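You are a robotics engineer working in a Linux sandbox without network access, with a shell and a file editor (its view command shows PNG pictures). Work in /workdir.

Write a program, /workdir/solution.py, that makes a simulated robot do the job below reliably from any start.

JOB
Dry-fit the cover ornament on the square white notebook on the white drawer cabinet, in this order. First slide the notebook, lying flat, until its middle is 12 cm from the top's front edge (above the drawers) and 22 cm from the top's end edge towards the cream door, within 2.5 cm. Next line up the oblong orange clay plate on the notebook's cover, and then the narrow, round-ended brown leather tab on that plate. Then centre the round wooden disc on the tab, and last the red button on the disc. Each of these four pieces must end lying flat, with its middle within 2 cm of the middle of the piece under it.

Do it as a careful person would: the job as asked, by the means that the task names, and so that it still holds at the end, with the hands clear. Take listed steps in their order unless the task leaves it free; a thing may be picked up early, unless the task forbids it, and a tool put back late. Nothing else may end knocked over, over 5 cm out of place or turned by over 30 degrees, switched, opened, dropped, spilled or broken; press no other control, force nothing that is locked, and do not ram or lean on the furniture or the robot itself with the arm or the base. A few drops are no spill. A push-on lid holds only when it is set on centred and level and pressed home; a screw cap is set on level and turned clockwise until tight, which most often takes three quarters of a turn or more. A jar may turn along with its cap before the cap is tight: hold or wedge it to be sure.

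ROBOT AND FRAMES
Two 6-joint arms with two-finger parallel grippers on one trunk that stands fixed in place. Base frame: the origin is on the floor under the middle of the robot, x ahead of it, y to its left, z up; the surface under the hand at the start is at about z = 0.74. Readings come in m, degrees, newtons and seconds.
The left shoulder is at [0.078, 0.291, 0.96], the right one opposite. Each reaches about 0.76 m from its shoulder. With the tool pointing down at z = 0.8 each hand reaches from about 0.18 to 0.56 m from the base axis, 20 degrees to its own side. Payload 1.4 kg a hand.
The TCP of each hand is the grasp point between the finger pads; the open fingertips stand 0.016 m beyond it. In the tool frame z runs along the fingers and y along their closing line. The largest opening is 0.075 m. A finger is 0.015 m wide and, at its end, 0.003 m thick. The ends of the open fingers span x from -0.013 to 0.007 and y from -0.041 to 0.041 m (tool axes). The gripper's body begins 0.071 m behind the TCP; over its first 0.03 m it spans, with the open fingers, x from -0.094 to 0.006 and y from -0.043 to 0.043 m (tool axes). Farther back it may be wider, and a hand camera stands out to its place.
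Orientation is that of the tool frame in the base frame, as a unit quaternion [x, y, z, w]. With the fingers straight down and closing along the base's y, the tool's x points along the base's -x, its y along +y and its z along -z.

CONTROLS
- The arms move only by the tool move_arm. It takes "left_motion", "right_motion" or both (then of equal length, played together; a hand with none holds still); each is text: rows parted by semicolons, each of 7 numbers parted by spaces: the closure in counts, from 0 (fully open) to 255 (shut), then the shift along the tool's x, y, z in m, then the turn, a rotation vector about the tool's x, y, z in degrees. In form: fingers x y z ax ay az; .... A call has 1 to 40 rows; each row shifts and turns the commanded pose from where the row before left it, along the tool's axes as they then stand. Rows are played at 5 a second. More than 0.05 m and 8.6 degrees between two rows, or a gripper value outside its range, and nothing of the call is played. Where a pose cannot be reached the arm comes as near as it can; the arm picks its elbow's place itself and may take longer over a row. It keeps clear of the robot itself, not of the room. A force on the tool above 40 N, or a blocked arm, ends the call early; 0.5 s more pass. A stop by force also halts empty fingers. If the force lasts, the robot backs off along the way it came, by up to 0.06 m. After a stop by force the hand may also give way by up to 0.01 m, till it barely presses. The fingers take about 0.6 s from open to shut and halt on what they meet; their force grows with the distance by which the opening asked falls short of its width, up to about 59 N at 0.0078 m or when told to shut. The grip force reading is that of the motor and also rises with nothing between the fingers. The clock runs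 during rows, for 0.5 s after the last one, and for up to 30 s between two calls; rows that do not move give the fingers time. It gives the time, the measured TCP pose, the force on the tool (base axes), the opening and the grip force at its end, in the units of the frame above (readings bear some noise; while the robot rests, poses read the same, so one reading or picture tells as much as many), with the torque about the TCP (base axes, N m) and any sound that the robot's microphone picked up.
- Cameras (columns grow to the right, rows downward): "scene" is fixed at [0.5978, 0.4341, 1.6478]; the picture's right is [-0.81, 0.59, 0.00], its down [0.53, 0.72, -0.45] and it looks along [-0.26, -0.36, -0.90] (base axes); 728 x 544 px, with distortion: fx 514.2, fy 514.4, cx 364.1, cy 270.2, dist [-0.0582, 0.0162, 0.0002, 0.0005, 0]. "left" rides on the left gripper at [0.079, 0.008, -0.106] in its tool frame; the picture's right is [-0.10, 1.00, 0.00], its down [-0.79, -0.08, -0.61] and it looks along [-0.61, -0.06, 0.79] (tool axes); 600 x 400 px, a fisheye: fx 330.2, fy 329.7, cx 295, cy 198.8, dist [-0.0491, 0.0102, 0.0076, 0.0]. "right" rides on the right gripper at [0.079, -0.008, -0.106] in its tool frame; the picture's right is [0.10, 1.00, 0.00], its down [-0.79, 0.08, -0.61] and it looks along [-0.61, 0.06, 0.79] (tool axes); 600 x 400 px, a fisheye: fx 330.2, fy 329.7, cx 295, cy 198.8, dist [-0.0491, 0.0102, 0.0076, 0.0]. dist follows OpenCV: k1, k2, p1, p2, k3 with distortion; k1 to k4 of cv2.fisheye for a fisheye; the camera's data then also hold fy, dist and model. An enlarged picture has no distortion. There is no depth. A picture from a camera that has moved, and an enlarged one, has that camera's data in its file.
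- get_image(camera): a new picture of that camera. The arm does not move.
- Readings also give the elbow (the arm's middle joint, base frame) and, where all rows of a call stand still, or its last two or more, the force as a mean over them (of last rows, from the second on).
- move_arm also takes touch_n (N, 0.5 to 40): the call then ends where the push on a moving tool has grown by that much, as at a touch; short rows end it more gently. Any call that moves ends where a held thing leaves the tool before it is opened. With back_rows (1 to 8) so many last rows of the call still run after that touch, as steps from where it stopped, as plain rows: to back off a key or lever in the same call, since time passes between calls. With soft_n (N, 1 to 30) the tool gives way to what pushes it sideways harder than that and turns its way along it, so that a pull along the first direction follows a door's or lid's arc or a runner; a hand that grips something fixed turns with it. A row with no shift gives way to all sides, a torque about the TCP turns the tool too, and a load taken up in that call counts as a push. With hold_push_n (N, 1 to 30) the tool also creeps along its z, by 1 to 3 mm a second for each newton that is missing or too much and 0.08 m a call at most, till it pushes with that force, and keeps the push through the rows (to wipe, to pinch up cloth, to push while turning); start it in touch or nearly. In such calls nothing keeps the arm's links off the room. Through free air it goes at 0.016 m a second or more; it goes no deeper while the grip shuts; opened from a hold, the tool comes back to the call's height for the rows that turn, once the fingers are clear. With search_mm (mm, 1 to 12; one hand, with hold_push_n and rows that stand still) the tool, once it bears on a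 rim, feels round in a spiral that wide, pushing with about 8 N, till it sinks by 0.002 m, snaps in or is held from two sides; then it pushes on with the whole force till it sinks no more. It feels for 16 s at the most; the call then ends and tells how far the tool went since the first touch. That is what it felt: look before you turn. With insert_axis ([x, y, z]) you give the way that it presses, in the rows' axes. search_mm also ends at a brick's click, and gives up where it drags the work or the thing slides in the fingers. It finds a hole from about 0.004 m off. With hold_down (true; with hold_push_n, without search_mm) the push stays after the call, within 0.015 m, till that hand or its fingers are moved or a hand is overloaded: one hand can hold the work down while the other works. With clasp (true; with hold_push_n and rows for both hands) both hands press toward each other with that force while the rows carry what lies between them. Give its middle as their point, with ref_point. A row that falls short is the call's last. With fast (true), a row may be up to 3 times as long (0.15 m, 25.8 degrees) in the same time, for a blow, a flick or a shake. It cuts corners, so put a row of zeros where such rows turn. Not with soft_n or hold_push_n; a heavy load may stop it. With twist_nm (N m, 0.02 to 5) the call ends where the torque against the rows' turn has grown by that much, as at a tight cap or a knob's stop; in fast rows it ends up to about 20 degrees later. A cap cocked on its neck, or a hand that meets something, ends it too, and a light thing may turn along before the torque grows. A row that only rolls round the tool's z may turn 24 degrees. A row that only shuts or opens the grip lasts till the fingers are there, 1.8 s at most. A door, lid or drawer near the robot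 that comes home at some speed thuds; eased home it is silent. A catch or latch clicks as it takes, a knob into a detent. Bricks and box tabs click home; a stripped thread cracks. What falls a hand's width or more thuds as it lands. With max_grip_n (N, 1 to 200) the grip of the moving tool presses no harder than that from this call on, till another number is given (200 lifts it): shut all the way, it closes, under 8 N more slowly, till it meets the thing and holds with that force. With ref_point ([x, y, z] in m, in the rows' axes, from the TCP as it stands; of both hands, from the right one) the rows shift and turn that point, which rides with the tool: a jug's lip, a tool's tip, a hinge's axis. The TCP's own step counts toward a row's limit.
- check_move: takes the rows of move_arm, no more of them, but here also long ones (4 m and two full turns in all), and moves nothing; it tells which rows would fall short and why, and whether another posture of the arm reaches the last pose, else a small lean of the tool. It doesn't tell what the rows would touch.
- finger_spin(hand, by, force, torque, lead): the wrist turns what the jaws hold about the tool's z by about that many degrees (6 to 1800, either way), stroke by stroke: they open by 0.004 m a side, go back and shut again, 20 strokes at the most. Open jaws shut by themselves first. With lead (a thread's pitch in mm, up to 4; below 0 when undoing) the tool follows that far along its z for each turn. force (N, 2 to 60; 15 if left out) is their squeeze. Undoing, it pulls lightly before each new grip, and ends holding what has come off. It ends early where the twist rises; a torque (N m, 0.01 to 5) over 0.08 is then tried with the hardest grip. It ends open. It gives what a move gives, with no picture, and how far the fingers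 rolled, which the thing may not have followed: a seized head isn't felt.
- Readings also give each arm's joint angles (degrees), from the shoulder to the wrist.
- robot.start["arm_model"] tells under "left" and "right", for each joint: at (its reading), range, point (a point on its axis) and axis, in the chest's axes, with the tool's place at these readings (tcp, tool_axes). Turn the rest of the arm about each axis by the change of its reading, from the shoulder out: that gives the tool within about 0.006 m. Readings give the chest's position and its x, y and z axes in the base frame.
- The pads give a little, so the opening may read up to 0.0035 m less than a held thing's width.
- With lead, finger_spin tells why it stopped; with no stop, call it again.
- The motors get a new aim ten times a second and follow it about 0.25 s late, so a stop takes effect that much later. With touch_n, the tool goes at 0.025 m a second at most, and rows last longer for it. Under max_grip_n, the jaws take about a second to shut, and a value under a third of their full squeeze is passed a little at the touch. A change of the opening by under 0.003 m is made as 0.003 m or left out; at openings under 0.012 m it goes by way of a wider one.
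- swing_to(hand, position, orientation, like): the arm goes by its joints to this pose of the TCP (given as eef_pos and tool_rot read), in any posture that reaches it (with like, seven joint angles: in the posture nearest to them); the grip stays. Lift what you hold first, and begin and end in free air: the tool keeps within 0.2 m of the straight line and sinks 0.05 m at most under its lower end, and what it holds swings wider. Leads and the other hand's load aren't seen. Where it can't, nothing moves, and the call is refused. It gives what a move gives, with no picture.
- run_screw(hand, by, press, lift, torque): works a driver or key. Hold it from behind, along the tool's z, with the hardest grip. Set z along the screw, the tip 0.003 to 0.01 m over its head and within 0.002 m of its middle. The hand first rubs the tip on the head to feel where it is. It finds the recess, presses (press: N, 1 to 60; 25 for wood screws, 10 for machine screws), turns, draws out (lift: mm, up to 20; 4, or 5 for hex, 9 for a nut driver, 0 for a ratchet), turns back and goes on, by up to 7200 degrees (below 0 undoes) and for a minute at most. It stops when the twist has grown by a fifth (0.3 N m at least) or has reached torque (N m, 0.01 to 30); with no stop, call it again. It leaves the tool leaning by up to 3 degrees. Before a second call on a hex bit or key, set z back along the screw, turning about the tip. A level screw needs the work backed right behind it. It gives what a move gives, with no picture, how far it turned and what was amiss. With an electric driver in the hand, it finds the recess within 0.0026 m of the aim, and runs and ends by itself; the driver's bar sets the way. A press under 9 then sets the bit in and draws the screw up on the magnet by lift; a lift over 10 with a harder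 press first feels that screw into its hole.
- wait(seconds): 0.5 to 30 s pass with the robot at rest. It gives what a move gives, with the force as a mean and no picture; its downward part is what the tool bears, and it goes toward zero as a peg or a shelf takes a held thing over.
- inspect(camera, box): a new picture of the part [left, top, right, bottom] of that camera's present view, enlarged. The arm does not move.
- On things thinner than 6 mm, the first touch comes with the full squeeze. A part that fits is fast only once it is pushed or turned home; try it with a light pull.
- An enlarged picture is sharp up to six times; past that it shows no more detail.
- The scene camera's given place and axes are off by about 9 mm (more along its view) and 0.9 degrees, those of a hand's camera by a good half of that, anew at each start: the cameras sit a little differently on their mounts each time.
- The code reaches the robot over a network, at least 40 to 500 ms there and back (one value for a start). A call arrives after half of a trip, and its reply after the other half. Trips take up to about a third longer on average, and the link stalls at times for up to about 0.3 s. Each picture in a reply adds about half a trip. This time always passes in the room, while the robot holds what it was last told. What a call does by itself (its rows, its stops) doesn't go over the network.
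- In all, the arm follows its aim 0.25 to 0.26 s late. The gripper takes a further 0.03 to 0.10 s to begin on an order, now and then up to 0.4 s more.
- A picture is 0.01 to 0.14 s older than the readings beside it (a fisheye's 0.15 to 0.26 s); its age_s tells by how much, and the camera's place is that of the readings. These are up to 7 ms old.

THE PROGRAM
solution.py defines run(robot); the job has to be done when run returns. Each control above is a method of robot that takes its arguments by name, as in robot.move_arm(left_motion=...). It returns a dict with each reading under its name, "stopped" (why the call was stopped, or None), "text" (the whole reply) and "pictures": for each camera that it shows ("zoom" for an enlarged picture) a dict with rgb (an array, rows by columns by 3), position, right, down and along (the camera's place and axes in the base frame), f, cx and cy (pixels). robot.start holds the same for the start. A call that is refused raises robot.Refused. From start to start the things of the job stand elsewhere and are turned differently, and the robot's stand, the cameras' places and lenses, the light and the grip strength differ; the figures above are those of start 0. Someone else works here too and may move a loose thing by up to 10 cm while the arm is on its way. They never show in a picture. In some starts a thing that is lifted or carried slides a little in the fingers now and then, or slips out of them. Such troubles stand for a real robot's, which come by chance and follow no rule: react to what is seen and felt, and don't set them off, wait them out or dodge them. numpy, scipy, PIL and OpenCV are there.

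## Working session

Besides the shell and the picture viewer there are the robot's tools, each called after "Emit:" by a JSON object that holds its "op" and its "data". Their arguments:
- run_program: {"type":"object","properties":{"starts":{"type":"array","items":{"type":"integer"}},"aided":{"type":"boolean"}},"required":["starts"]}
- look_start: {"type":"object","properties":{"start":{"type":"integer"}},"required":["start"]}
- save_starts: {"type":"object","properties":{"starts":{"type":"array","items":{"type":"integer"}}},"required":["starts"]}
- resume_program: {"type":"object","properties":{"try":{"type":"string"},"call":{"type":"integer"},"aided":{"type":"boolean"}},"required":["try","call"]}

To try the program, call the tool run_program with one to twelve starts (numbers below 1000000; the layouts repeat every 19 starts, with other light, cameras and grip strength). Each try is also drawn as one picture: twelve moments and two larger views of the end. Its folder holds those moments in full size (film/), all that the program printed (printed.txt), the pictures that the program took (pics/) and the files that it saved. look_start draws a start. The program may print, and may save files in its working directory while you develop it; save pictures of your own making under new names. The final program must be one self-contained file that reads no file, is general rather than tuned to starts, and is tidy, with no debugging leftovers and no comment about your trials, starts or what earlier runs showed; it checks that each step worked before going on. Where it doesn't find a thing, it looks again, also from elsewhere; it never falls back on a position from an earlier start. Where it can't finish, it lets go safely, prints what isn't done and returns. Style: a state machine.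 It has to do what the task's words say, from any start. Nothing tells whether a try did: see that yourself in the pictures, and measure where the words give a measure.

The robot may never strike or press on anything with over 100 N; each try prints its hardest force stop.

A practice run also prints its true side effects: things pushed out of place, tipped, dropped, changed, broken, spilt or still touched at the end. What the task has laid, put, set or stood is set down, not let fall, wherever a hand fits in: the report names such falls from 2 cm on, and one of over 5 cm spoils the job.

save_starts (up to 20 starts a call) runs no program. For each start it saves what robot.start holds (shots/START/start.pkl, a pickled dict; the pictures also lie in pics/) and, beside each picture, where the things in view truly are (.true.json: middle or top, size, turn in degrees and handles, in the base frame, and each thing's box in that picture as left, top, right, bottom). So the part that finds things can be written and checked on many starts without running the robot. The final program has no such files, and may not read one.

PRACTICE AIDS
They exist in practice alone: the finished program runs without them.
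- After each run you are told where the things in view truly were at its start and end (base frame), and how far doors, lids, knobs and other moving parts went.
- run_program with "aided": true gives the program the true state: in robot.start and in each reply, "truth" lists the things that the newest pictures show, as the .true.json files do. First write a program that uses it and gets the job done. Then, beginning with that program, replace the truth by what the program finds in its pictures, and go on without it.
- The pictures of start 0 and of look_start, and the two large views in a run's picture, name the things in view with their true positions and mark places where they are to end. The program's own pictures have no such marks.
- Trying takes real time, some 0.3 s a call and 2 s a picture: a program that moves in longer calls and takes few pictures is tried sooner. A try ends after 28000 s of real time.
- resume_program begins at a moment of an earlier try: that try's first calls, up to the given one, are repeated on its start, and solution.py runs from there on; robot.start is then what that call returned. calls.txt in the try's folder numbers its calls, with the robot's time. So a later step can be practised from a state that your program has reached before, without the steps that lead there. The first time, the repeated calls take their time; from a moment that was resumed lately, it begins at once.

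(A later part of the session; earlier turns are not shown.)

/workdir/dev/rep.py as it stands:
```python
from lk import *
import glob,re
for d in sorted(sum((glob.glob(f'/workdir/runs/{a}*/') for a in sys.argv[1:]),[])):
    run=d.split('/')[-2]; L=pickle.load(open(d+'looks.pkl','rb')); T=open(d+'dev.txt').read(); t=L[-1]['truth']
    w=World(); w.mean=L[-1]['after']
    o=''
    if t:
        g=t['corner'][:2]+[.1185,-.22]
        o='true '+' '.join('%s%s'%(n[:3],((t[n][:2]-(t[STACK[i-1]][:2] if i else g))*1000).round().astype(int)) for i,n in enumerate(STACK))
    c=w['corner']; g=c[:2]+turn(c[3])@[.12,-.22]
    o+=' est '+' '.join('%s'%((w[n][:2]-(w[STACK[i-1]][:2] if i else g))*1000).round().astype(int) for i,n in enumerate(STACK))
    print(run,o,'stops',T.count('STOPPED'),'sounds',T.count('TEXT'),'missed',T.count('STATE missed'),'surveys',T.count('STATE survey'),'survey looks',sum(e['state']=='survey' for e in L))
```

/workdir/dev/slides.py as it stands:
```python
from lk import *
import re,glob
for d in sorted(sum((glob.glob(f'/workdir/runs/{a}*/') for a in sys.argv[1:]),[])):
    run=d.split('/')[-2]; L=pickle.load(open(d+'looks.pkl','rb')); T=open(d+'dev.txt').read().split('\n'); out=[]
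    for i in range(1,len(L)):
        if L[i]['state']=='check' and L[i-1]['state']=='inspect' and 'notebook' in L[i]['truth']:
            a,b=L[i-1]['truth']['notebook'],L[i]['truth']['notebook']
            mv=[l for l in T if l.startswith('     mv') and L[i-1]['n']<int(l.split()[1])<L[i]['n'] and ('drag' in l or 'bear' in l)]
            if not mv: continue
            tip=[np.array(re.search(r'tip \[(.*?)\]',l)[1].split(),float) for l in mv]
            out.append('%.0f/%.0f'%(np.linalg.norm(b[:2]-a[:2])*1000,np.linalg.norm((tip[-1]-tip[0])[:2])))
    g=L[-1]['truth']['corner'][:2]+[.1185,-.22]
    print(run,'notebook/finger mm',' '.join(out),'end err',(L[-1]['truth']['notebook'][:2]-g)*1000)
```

```bash
cd /workdir/dev; python3 rep.py 019; python3 slides.py 018 019; grep -E "STATE slide" ../runs/019_start15/dev.txt; grep -E "STATE|LOOK" ../runs/019_start17/dev.txt | awk '/STATE inspect plate/{p=1} /STATE grasp plate/{p=0} p' | cut -c1-175; grep -E "STATE|LOOK" ../runs/019_start18/dev.txt | awk '/STATE inspect plate/{p=1} p' | grep -E "STATE (appr|carry)|LOOK" | sed -e 's/off \[.*hold/hold/; s/off \[.*//; s/call [0-9]* //' | cut -c1-150 | head -50
```

```text
019_start15 true not[11  5] pla[-5 -2] tab[-2  0] dis[ 0 -1] but[-2  1] est [7 9] [-5 -6] [-1  0] [-1  0] [-1  0] stops 0 sounds 0 missed 0 surveys 1 survey looks 5
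019_start16 true not[ 4 -2] pla[-1  2] tab[-3 -2] dis[-1 -1] but[-5  3] est [ 0 -1] [-2  1] [-2 -1] [-2 -1] [-5  2] stops 0 sounds 0 missed 0 surveys 1 survey looks 4
019_start17 true not[-1 -3] pla[-6 -4] tab[-8 -6] dis[4 3] but[-3  3] est [-6 -2] [-6 -4] [-7 -5] [2 4] [-2  2] stops 0 sounds 0 missed 0 surveys 2 survey looks 6
019_start18 true not[-3 -5] pla[-4  0] tab[ 4 -3] dis[1 1] but[-4 -2] est [-8 -4] [-3 -2] [ 4 -2] [0 2] [-3 -4] stops 0 sounds 0 missed 0 surveys 1 survey looks 13
018_start11 notebook/finger mm 47/54 57/74 30/17 end err [2. 3.]
018_start12 notebook/finger mm 98/106 50/48 0/7 end err [-2. -7.]
018_start13 notebook/finger mm 81/109 56/55 end err [5. 1.]
018_start14 notebook/finger mm 66/103 73/74 end err [2. 2.]
019_start15 notebook/finger mm 73/97 52/41 31/32 26/22 end err [11.  5.]
019_start16 notebook/finger mm 81/109 59/61 end err [ 4. -2.]
019_start17 notebook/finger mm 72/106 50/45 22/21 end err [-1. -3.]
019_start18 notebook/finger mm 84/83 34/28 end err [-3. -5.]
STATE slide notebook spot [417.2 -42.1] left tilt 15 yaw -30->-30 gap 40 off [-13.9   8. ]
STATE slide notebook spot [416.2 -42.1] left tilt 0 yaw -40->-40 gap 40 off [-36.8  30.9]
STATE slide notebook spot [416.3 -42.6] right tilt 0 yaw 40->40 gap 40 off [0. 0.]
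STATE slide notebook spot [416.2 -42.8] right tilt 0 yaw 40->40 gap 40 off [0. 0.]
STATE inspect plate spot None right tilt 0 yaw -1->0 gap 63 off [0. 0.]
  LOOK 14 call 113 right 0.3s not81[-4,-0,-0d] pla70[-4,0,-0d] tab53[-3,1,-0d] dis59[-5,0] | drop [] missed [] off [-1.9 -1.3 -1. ] [-3.1 -1.4  5.1] 
STATE choose plate spot None right tilt 0 yaw -1->0 gap 63 off [0. 0.]
STATE approach plate spot None right tilt 0 yaw -0->1 gap 63 off [0. 0.]
  LOOK 15 call 119 right 0.8s not44[-4,-0,-0d] tab32[-4,1,-0d] dis60[-6,-0] | drop [] missed ['plate'] off [-2.9  0.9 -0.9] [-3.1 -1.1  5.2] 
STATE check plate spot None right tilt 0 yaw -0->1 gap 63 off [0. 0.]
  LOOK 16 call 124 right 0.8s not73[-4,0,-1d] tab48[-4,1,-0d] dis59[-6,-1] | drop [] missed ['plate'] off [-2.  -1.3 -1.5] [-3.3 -1.1  4.7] 
  LOOK 17 call 127 right 1.1s not50[-4,0,-1d] tab50[-4,1,-0d] dis42[-7,-1] | drop [] missed ['plate'] off [-3.3 -0.3 -2.9] [-3.3 -0.7  4.9] 
STATE choose plate spot None right tilt 0 yaw -0->1 gap 63 off [0. 0.]
STATE survey plate spot None right tilt 0 yaw -0->1 gap 63 off [0. 0.]
  LOOK 18 call 131 right 0.9s not83[-4,-0,-1d] pla49*[-4,1,-0d] tab54[-5,1,-0d] dis60[-6,-1] but36[-3,1] | drop [] missed [] off [-2.1 -0.7 -1.6] [-3.4 -1.3  4.6] 
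STATE choose plate spot None right tilt 0 yaw -0->1 gap 63 off [0. 0.]
STATE inspect plate spot None right tilt 0 yaw -2->0 gap 58 off [-0.1 -2.5]
  LOOK 19 call 134 right 0.3s not79[-4,-0,-1d] pla50[-4,0,-0d] tab50[-5,0,-0d] dis60[-7,-1] but36[-3,1] | drop [] missed [] off [-2.6 -2.  -0.9] [-3.5 -1.7  4.5] 
STATE choose plate spot None right tilt 0 yaw -2->0 gap 58 off [-0.1 -2.5]
STATE approach plate spot None right tilt 0 yaw -2->0 gap 58 off [-0.1 -2.5]
  LOOK 20 call 143 right 0.4s not58[-4,-0,-1d] pla49[-5,0,-0d] tab54[-5,0,-0d] | drop [] missed [] off [-3.9 -1.2 -0.6] [-3.2 -1.7  4.8] 
  LOOK 19 right 0.4s pla70[0,6,0d] tab53[1,6,0d] dis60[-1,7] but36[-1,6] | drop ['notebook'] missed [] 
STATE approach plate spot None right tilt 0 yaw 0->3 gap 63 
  LOOK 20 right 0.4s not68[-2,7,0d] pla70[-1,6,0d] tab53[0,6,0d] dis60[-2,7] | drop [] missed [] 
  LOOK 21 right 0.3s not66[-2,8,0d] pla70[-1,6,0d] tab52[0,6,0d] dis47[-2,7] | drop [] missed [] 
STATE carry plate spot None right tilt 0 yaw 0->3 gap 63 
  LOOK 22 right 0.3s not73[-2,7,0d] tab54[0,6,0d] dis33[-2,7] but30[-2,6] | drop [] missed [] hold [-0.7 -0.3  1.1] -0
  LOOK 23 right 0.4s not70[-2,7,0d] dis60[-2,7] but36[-3,6] cor32[-0,6,0d] | drop [] missed [] hold [-0.8 -0.6  1.4] 0
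  LOOK 24 right 0.2s not70[-2,6,0d] dis56[-2,8] but36[-3,6] cor27[-0,6,0d] | drop [] missed [] hold [-0.7 -0.5  1.7] 0
  LOOK 25 right 0.3s not86[-1,7,0d] pla70[-0,6,0d] tab54[2,8,0d] dis60[-0,8] but36[-1,7] | drop [] missed [] 
  LOOK 26 right 0.4s pla70[-0,7,0d] tab54[3,7,1d] dis55[0,8] but24[-1,7] | drop ['notebook'] missed [] 
STATE approach tab spot None right tilt 0 yaw 1->3 gap 46 
  LOOK 27 right 0.3s not72[-1,7,0d] pla62[-0,7,0d] tab53[2,6,0d] | drop [] missed [] 
  LOOK 28 right 0.2s not70[-1,7,0d] pla62[-0,7,0d] tab52[2,6,0d] | drop [] missed [] 
STATE carry tab spot None right tilt 0 yaw 1->3 gap 46 
  LOOK 29 right 0.3s not63[-1,7,0d] pla70[0,7,0d] dis60[1,7] cor17[0,6,0d] | drop [] missed [] hold [ 1.9  0.  -0.7] -0
  LOOK 30 right 1.0s not66[-1,7,0d] pla36[-0,6,0d] dis60[0,8] but36[-2,7] cor32[0,6,0d] | drop [] missed [] hold [ 3.  -0.7 -2.2] 2
  LOOK 31 right 0.9s not72[-1,7,0d] pla23[-0,6,0d] dis60[-0,8] but36[-2,7] cor26[0,6,0d] | drop [] missed [] hold [ 4.9  0.7 -4.1] -2
  LOOK 32 right 1.0s not69[-1,6,0d] pla26[-0,6,0d] dis60[-0,8] but36[-2,7] cor32[0,6,0d] | drop [] missed [] hold [ 8.   0.5 -6. ] -1
  LOOK 33 right 0.9s not69[-1,6,0d] pla42[-0,6,0d] dis60[-1,8] but36[-2,7] cor29[0,6,0d] | drop [] missed [] hold [ 8.   0.5 -6. ] -1
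  LOOK 34 right 0.3s not84[-3,7,0d] pla55[-2,6,0d] tab50[-2,6,0d] dis59[-2,9] but36[-3,7] | drop [] missed [] 
  LOOK 35 right 0.5s not71[-3,6,0d] tab54[-3,7,-0d] dis60[-3,9] but36[-3,7] cor37[-1,6,0d] | drop ['plate'] missed [] 
STATE approach disc spot None right tilt 0 yaw 30->33 gap 65 
  LOOK 36 right 0.4s dis60[-3,9] | drop ['notebook'] missed [] 
  LOOK 37 right 0.3s not42[-3,7,0d] tab39[-2,6,0d] dis60[-3,8] | drop [] missed [] 
STATE carry disc spot None right tilt 0 yaw 30->33 gap 65 
  LOOK 38 right 0.4s pla48[-2,6,0d] tab47[-2,6,0d] but36[-3,7] | drop ['notebook'] missed [] hold [ 0.1 -0.1 -1.8] 0
  LOOK 39 right 0.7s not76[-3,6,0d] pla31[-2,6,0d] tab21[-2,6,0d] but36[-3,7] cor34[-1,5,0d] | drop [] missed [] hold [-0.4 -0.3 -1.4] 0
  LOOK 40 right 0.6s not74[-3,6,0d] pla29[-2,6,0d] but36[-3,7] cor31[-1,5,0d] | drop ['tab'] missed ['tab'] hold [-0.7 -0.1 -1.3] 0
  LOOK 41 right 0.4s not93[-3,6,0d] pla30[-2,5,0d] tab23[-2,5,0d] dis59[-3,6] but36[-3,6] cor36[-1,5,0d] | drop [] missed [] 
  LOOK 42 right 0.4s not74[-3,6,0d] pla31[-2,6,0d] tab23[-3,5,0d] dis56[-3,5] but36[-3,6] | drop [] missed [] 
STATE approach button spot None right tilt 15 yaw 45->33 gap 43 
  LOOK 43 right 0.3s not37[-3,6,0d] but36[-3,6] | drop ['tab'] missed [] 
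  LOOK 44 right 0.3s not37[-3,6,0d] pla28[-2,5,-0d] but36[-3,6] | drop [] missed [] 
STATE carry button spot None right tilt 15 yaw 45->33 gap 43 
  LOOK 45 right 0.3s not64[-3,6,0d] pla29[-2,5,-0d] tab21[-3,5,0d] dis60[-4,5] | drop [] missed [] hold [0.5 0.6 1.3] 0
  LOOK 46 right 0.4s not73[-3,6,0d] pla33[-2,5,-0d] tab23[-3,5,-0d] dis44[-4,5] cor37[-1,5,0d] | drop [] missed [] hold [1.  0.7 1. ] 0
  LOOK 47 right 0.4s not76[-3,6,0d] pla33[-2,6,-0d] tab22[-3,5,-0d] dis41[-4,5] cor35[-1,5,0d] | drop [] missed [] hold [1.7 0.  0.4] 0
  LOOK 48 right 0.4s not97[-3,6,0d] pla28[-2,7,0d] tab22[-2,6,0d] dis58[-3,6] but36[-1,6] | drop [] missed [] 
  LOOK 49 left 0.2s not84[-3,6,0d] pla28[-2,6,0d] tab27[-2,6,-0d] dis58[-3,6] but36[-2,6] | drop [] missed [] 
  LOOK 50 left 0.5s not93[-3,8,-0d] pla20[-2,5,-0d] tab23[-2,6,0d] dis46[-3,6] but36[-2,5] cor27[-1,6,0d] | drop [] missed [] 
```

```bash
cd /workdir/dev; ls; cat build.sh; wc -l p*.py; cat p1_base.py
```

```text
bench.py
build.sh
devlog.py
ed.py
exp1.py
exp2.py
exp3.py
explib.py
final.py
fing.py
fit0.py
fstat.py
kin.py
lk.py
off.py
ov.sh
p1_base.py
p2_vision.py
p3_arm.py
p4_job.py
rep.py
replay.py
resid.py
sheet.py
slides.py
t_block.py
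t_drag.py
t_start.py
touch.py
truepose.py
why.py
#!/bin/bash
cd /workdir/dev
cat p1_base.py p2_vision.py p3_arm.py p4_job.py > /workdir/dev/final.py
if [ "$1" = dev ]; then cat final.py devlog.py > /workdir/solution.py; else cp final.py /workdir/solution.py; fi
python3 -m py_compile /workdir/solution.py && wc -l final.py && awk 'length>100{print "long line " FNR}' final.py
  131 p1_base.py
  429 p2_vision.py
  269 p3_arm.py
  537 p4_job.py
 1366 total
"""Dry-fit the cover ornament: slide the notebook to its place, then stack the four pieces on it.

World  finds the things by their outlines and keeps one estimate of where they lie and of how far
       each camera, and with it each hand, is from where it is read.
Arm    moves one soft-jointed arm in that corrected frame and finds surfaces by touch.
Job    is the state machine; every step is checked by sight or feel before the next one begins.
"""
from collections import Counter, namedtuple
from enum import Enum, auto
from itertools import product

import cv2
import numpy as np
from scipy.spatial.transform import Rotation

# The job. Lengths are in metres and angles in radians, unless a name says degrees.
TOP_Z = 0.74
FROM_FRONT_EDGE, FROM_END_EDGE = 0.12, 0.22
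STACK = ("notebook", "plate", "tab", "disc", "button")
PIECES = STACK[1:]
SIDES = ("left", "right")

# A thing is a flat prism with rounded corners. It looks the same when turned by `symmetry_deg`
# (0: round). `hue` and `value` bound its colour, taken relative to the white of the cabinet.
Shape = namedtuple("Shape", "length width radius height symmetry_deg hue value")
SHAPES = {
    "notebook": Shape(0.160, 0.160, 0.002, 0.020, 90, None, (0.55, 2.0)),
    "plate": Shape(0.0686, 0.0486, 0.003, 0.008, 180, (7, 27), (0.40, 2.0)),
    "tab": Shape(0.080, 0.032, 0.012, 0.002, 180, (8, 21), (0.10, 0.90)),
    "disc": Shape(0.0506, 0.0506, 0.0253, 0.008, 0, (22, 48), (0.42, 2.0)),
    "button": Shape(0.0294, 0.0294, 0.0147, 0.005, 0, (-12, 6), (0.30, 2.0)),
    "corner": Shape(0.30, 0.30, 0.0, 0.0, 360, None, (0.55, 2.0)),  # of front edge and end edge
}

# The gripper, in tool axes.
MAX_GAP = 0.075
TIP = np.array([0.003, 0.0, 0.016])  # between the ends of the fingers, where a thing is pinched
APEX = np.array([0.006, 0.0022, 0.016])  # a finger's point; its y counts from the pad
UP = np.array([0.0, 0.0, 1.0])


# ---------------------------------------------------------------------------------------------
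# Geometry
# ---------------------------------------------------------------------------------------------
def rot(vector):
    return cv2.Rodrigues(np.array(vector, float))[0]


def rotvec(matrix):
    return Rotation.from_matrix(matrix).as_rotvec()


def turn(yaw):
    """The matrix that turns plane vectors by yaw."""
    c, s = np.cos(yaw), np.sin(yaw)
    return np.array([[c, -s], [s, c]])


def heading(yaw):
    return turn(yaw)[:, 0]


def wrap(angle, period):
    return (angle + period / 2) % period - period / 2


def ramp(value, low, high):
    """0 at low, 1 at high, straight between them."""
    return np.clip((value - low) / (high - low), 0.0, 1.0)


def hand_axes(yaw, tilt):
    """Tool axes with a level closing line: the fingers point down, tilted towards yaw."""
    return rot(yaw * UP) @ rot([0.0, -tilt, 0.0]) @ np.diag([-1.0, 1.0, -1.0])


def outline(name):
    """Points round a thing in its own plane axes, and the outward normal at each."""
    shape = SHAPES[name]
    if name == "corner":
        run = np.linspace(0.01, shape.length, 30)[:, None]
        return (np.vstack([run * [0, -1], run * [1, 0]]),
                np.repeat([[-1.0, 0.0], [0.0, 1.0]], len(run), axis=0))
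    step = np.clip(shape.length / 22, 0.0025, 0.006)
    half = np.array([shape.length, shape.width]) / 2 - shape.radius
    points, normals = [], []
    for k, sign in enumerate([(1, 1), (-1, 1), (-1, -1), (1, -1)]):
        count = int(shape.radius * np.pi / 2 / step)
        for i in range(count):
            normals.append(heading((k + (i + 0.5) / count) * np.pi / 2))
            points.append(half * sign + shape.radius * normals[-1])
        normal, along = turn((k + 1) * np.pi / 2).T
        count = int(2 * half[k % 2] / step)
        for i in range(count):
            normals.append(normal)
            points.append(half * sign + shape.radius * normal
                          + along * 2 * half[k % 2] * (i + 0.5) / count)
    return np.array(points), np.array(normals)


OUTLINES = {name: outline(name) for name in SHAPES}


def placed_outline(name, pose):
    """The outline of a thing at pose (x, y, z of its underside, yaw), in base axes."""
    points, normals = OUTLINES[name]
    turned = turn(pose[3] if SHAPES[name].symmetry_deg else 0.0).T
    return points @ turned + pose[:2], normals @ turned


def distance_to(name, pose, points):
    """How far plane points lie outside a thing's footprint; negative inside it."""
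    shape = SHAPES[name]
    half = np.array([shape.length, shape.width]) / 2 - shape.radius
    excess = np.abs((points - pose[:2]) @ turn(pose[3])) - half
    return (np.linalg.norm(np.maximum(excess, 0), axis=-1)
            + np.minimum(excess.max(axis=-1), 0) - shape.radius)


def clearance(name, pose, places, other, other_pose):
    """The room between two things, for each of the places that the first one's middle may take."""
    points = placed_outline(other, other_pose)[0] - (places - pose[:2])[..., None, :]
    return np.minimum(distance_to(name, pose, points).min(axis=-1),
                      distance_to(other, other_pose, places))


def grid_round(middle, half, step):
    xs, ys = (step * np.arange(-round(h / step), round(h / step) + 1) for h in half)
    return middle + np.stack(np.meshgrid(xs, ys, indexing="ij"), axis=-1)
```

```bash
cd /workdir/dev; cat p3_arm.py
```

```text
# ---------------------------------------------------------------------------------------------
# Moving
# ---------------------------------------------------------------------------------------------
JOINTS = [0, 1, 3, 4, 5, 6]  # the third joint reading is fixed on these arms
LEAST_ELBOW = np.radians(40)  # a straighter arm follows its aim badly
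TRAVEL_Z = 0.88
PARKING = {"left": (0.26, 0.44, 0.93), "right": (0.28, -0.32, 0.93)}
GRIP_N = 18
STIFFNESS = np.array([90, 90, 90, 10, 10, 10])  # of the joints, in N m per radian
MOST_GIVE = 0.105  # an arm that stays farther from its aim counts as blocked
FLEX = 0.0006  # how far dragging fingertips lag behind their reading, per newton of their push
LEVER = 0.12  # weighs the hand's turns against its shifts


class Arm:
    """One arm. `tip` and `axes` are where its fingertips truly are, as far as the world knows;
    `aim` is the pose of the TCP that its motors were last told, which they trail."""

    def __init__(self, robot, world, side):
        self.robot, self.world, self.side = robot, world, side
        model, chest = robot.start["arm_model"][side], np.array(robot.start["chest axes"])
        origin = np.array(robot.start["chest position"])
        self.home = np.radians(model["at"])[JOINTS]
        self.limits = (np.radians(model["range"])[JOINTS] + [0.03, -0.03]).T
        self.limits[0, 2] = LEAST_ELBOW
        self.hinges = np.array(model["point"])[JOINTS] @ chest + origin
        self.spindles = np.array(model["axis"])[JOINTS] @ chest
        self.spindles /= np.linalg.norm(self.spindles, axis=1, keepdims=True)
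        self.home_pose = (model["tcp"] @ chest + origin,
                          rot(rotvec((model["tool_axes"] @ chest).T)))
        self.read(robot.start)
        self.aim = self.position, self.rotation
        self.closure = 0
        self.joints_at_picture = self.joints
        self.finger_rays = {-1: [], 1: []}  # from the camera to each finger's point, in tool axes
        self.mount = None  # how far the camera sits from its given place, in tool axes
        self.lead = 0.0  # how far ahead of a piece's middle the fingers have learnt to aim
        self.view(robot.start["pictures"][side])

    def read(self, reply):
        self.position = np.array(reply[f"{self.side}_eef_pos"])
        self.rotation = Rotation.from_quat(reply[f"{self.side}_tool_rot"]).as_matrix()
        self.joints = np.radians(reply[f"{self.side}_joint angles"])[JOINTS]
        self.gap = reply[f"{self.side}_finger_gap"]

    @property
    def axes(self):
        return rot(self.world[self.side][3:]) @ self.rotation

    @property
    def tip(self):
        return self.position + self.world[self.side][:3] + self.axes @ TIP

    @property
    def yaw(self):
        return np.arctan2(-self.axes[0, 1], self.axes[1, 1])

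    @property
    def lowest(self):
        """The height of the fingers' points."""
        return self.tip[2] + (APEX[0] - TIP[0]) * self.axes[2, 0]

    def as_read(self, tip, axes):
        """What the TCP reads when the fingertips truly have this pose."""
        offset = self.world[self.side]
        return tip - axes @ TIP - offset[:3], rot(-offset[3:]) @ axes

    def bearing(self, place):
        """The yaw that points from the shoulder to a place."""
        return np.arctan2(*(place[:2] - self.hinges[0, :2])[::-1])

    def forward(self, joints):
        """The TCP's position and axes at these joint angles, and how each joint moves them."""
        axes, shift, hinges, spindles = np.eye(3), np.zeros(3), [], []
        for hinge, spindle, angle in zip(self.hinges, self.spindles, joints - self.home):
            hinges.append(axes @ hinge + shift)
            spindles.append(axes @ spindle)
            axes = axes @ rot(spindle * angle)
            shift = hinges[-1] - axes @ hinge
        position = axes @ self.home_pose[0] + shift
        slope = np.hstack([np.cross(spindles, position - hinges), LEVER * np.array(spindles)]).T
        return position, axes @ self.home_pose[1], slope

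    def inverse(self, position, axes, joints):
        """The joint angles that come nearest to a pose of the TCP, and whether they reach it."""
        for _ in range(30):
            at, at_axes, slope = self.forward(joints)
            error = np.append(position - at, LEVER * rotvec(axes @ at_axes.T))
            if np.linalg.norm(error) < 0.0002:
                return joints, True
            for _ in range(2):  # the second pass leaves out the joints that are at their stops
                step = np.linalg.solve(slope.T @ slope + 2e-4 * np.eye(6), slope.T @ error)
                slope = slope * (np.clip(joints + step, *self.limits) != joints)
            joints = np.clip(joints + step * min(1, 0.4 / np.abs(step).max()), *self.limits)
        return joints, False

    def reaches(self, tip, axes):
        """Whether the arm can work at this pose, with some reach to spare."""
        joints, reached = self.inverse(*self.as_read(tip, axes), self.home)
        return reached and joints[2] > LEAST_ELBOW + np.radians(9)

    def send(self, position, axes, still=1, **options):
        """Leads the aim to a pose, through poses that the arm can take; False if it was stopped.
        It starts and stops gently, since the soft arm swings after a jerk."""
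        start, start_axes = self.aim
        twist = rotvec(axes @ start_axes.T)
        count = max(38 * np.linalg.norm(position - start) ** 0.5, 17 * np.linalg.norm(twist))
        path, joints = [self.aim], self.joints
        for phase in np.linspace(0, 2 * np.pi, int(np.clip(count, 1, 40 - still)) + 1)[1:]:
            share = (phase - np.sin(phase)) / (2 * np.pi)
            pose = start + share * (position - start), rot(share * twist) @ start_axes
            joints, reached = self.inverse(*pose, joints)
            pose = pose if reached else self.forward(joints)[:2]
            shift, swing = pose[0] - path[-1][0], rotvec(pose[1] @ path[-1][1].T)
            part = 1 / max(1, np.linalg.norm(shift) / 0.048, np.linalg.norm(swing) / 0.145)
            path.append((path[-1][0] + part * shift, rot(part * swing) @ path[-1][1]))
        rows = [[*(a.T @ (q - p)), *np.degrees(rotvec(a.T @ b))]
                for (p, a), (q, b) in zip(path, path[1:])] + [[0.0] * 6] * still
        motion = "; ".join(f"{self.closure} " + " ".join(f"{v:.5f}" for v in row) for row in rows)
        reply = self.robot.move_arm(**{f"{self.side}_motion": motion}, **options)
        self.read(reply)
        self.aim = (self.position, self.rotation) if reply["stopped"] else path[-1]
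        return not reply["stopped"]

    def nudge(self, shift, twist=(0.0, 0.0, 0.0), **options):
        """Shifts the aim of the fingertips, and turns it about them."""
        position, axes = self.aim
        turned = rot(twist) @ axes
        return self.send(position + shift + (axes - turned) @ TIP, turned, **options)

    def go(self, tip, axes, **options):
        """A move through free air."""
        arrived = self.send(*self.as_read(tip, axes), **options)
        if np.linalg.norm(self.aim[0] - self.position) > 0.03:
            self.rest()
        if np.linalg.norm(self.aim[0] - self.position) > 0.03:
            self.aim = self.position, self.rotation
        return arrived

    def rest(self):
        """Waits till the hand has stopped swinging."""
        for _ in range(5):
            before = self.position
            self.read(self.robot.wait(seconds=0.5))
            if np.linalg.norm(self.position - before) < 0.0004:
                break

    def travel(self, tip, axes):
        """Goes to a pose over the things on the cabinet: up, across and down."""
        if np.linalg.norm(tip[:2] - self.tip[:2]) > 0.05:
            if self.tip[2] < TRAVEL_Z - 0.02:
                self.go(np.append(self.tip[:2], TRAVEL_Z), self.axes, still=0)
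            if tip[2] < TRAVEL_Z - 0.02:
                self.go(np.append(tip[:2], TRAVEL_Z), axes, still=0)
        self.go(tip, axes)

    def park(self):
        if np.linalg.norm(self.tip - PARKING[self.side]) > 0.04:
            self.travel(np.array(PARKING[self.side]), hand_axes(0.0, 0.0))

    def settle(self, tip, axes):
        """Works off the joints' sag and friction near a pose."""
        for _ in range(5):
            shift, twist = tip - self.tip, rotvec(axes @ self.axes.T)
            if (np.linalg.norm(shift[:2]) < 0.0015 and -0.006 < shift[2] < 0.003
                    and np.linalg.norm(twist) < 0.015):
                return
            if not self.nudge(shift * [0.9, 0.9, 0.7], 0.7 * twist):
                return

    def lower(self, place, surface):
        """Goes down over a place till the hand stops sinking; returns its height over `surface`."""
        heights, sank = [self.lowest - surface], False
        while heights[-1] > -0.012 and len(heights) < 30:
            above, aside = heights[-1], place - self.tip[:2]
            steer = 0.6 if above > 0.005 and np.linalg.norm(aside) > 0.001 else 0.0
            moved = self.nudge([*(steer * aside), -np.clip(above / 2.5, 0.003, 0.008)])
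            heights.append(self.lowest - surface)
            sank = sank or heights[0] - heights[-1] > 0.003
            steps = 2 if heights[-1] < 0.004 else 4
            stalled = len(heights) > steps and heights[-1 - steps] - heights[-1] < 0.0015
            if not moved or (stalled and sank) or self.position[2] - self.aim[0][2] > 0.028:
                break
        return heights[-1]

    def give(self, force):
        """The shift and the turn from the hand to an aim that puts this force on the fingertips."""
        at, axes, slope = self.forward(self.joints)
        torques = slope.T @ np.append(force, np.cross(axes @ TIP, force) / LEVER)
        bent, bent_axes, _ = self.forward(self.joints + torques / STIFFNESS)
        return bent - at, bent_axes @ axes.T

    def press(self, tip, axes, force):
        """Aims so that the fingertips, when at this pose, bear on a thing with this force."""
        (position, rotation), (shift, twist) = self.as_read(tip, axes), self.give(force)
        return self.send(position + shift, twist @ rotation)

    def drag(self, shift, push):
        """Presses the fingertips down and draws them along, with a pull that grows as they lag."""
        start, axes = self.tip, self.axes
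        way = np.append(shift, 0.0) / np.linalg.norm(shift)
        push = min(push, MOST_GIVE / np.linalg.norm(self.give(0.45 * way - UP)[0]))
        length, force = np.linalg.norm(shift) + FLEX * push, push * (0.3 * way - UP)
        for _ in range(20):
            done = (self.tip - start) @ way
            if done > length - 0.003 or np.linalg.norm(force[:2]) > push + 6:
                break
            ahead = start + min(done + 0.02, length) * way
            if self.press(ahead, axes, force):
                lag = (ahead - self.tip)[:2]
                force[:2] += 100 * lag + 0.4 * np.sign(lag @ way[:2]) * way[:2]
            else:
                force *= 0.8
        self.press(self.tip, axes, np.zeros(3))

    def ease(self):
        """Takes the hand just off what it rests on, so that opening fingers drag nothing along."""
        self.nudge((self.position[2] + 0.002 - self.aim[0][2]) * UP)
        resting = self.lowest
        for _ in range(7):
            self.nudge(0.002 * UP)
            if self.lowest > resting + 0.0009:
                break

    def rise(self, height):
        self.nudge((height + 0.005 - self.lowest + self.position[2] - self.aim[0][2]) * UP)

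    def set_gap(self, gap):
        """Opens the fingers that far; with 0 they close on what lies between them."""
        closure = int(255 * np.clip(1 - gap / MAX_GAP, 0, 1))
        if closure != self.closure:
            self.closure = closure
            self.send(*self.aim, still=4 if gap else 6, max_grip_n=GRIP_N)

    def view(self, picture=None):
        """A picture of the hand's camera. The arm's error drifts with every change of posture."""
        if picture is None:
            self.rest()
            picture = self.robot.get_image(camera=self.side)["pictures"][self.side]
        change = np.degrees(np.linalg.norm(self.joints - self.joints_at_picture))
        self.joints_at_picture = self.joints
        self.world.loosen(self.side, [min(0.0007 + 0.00005 * change, 0.004)] * 3
                          + [np.radians(min(0.25 + 0.025 * change, 2.0))] * 3)
        view = View(picture, self.side, self.position)
        if self.mount is None:
            self.world.loosen(self.side, [0.005] * 3 + [0.0] * 3)
        if self.gap > MAX_GAP - 0.001:
            self.measure_mount(view)
        if self.mount is not None:
            view.centre += self.rotation @ self.mount
        return view

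    def measure_mount(self, view):
        """Finds how the camera sits from where it sees the points of the two open fingers."""
        normal, pull = np.zeros((3, 3)), np.zeros(3)
        for sign, rays in self.finger_rays.items():
            apex = (APEX + [0.0, MAX_GAP / 2, 0.0]) * [1, sign, 1]
            pixel = view.finger_point(view.project(self.position + self.rotation @ apex, np.zeros(6)))
            if pixel is not None:
                rays.append(self.rotation.T @ view.fisheye_ray(pixel))
            if rays:
                ray = np.median(rays, axis=0)
                across = np.eye(3) - np.outer(ray, ray) / (ray @ ray)
                normal += across
                pull += across @ (apex - self.rotation.T @ (view.centre - self.position))
        if all(self.finger_rays.values()):
            self.mount = np.linalg.solve(normal, pull)
```

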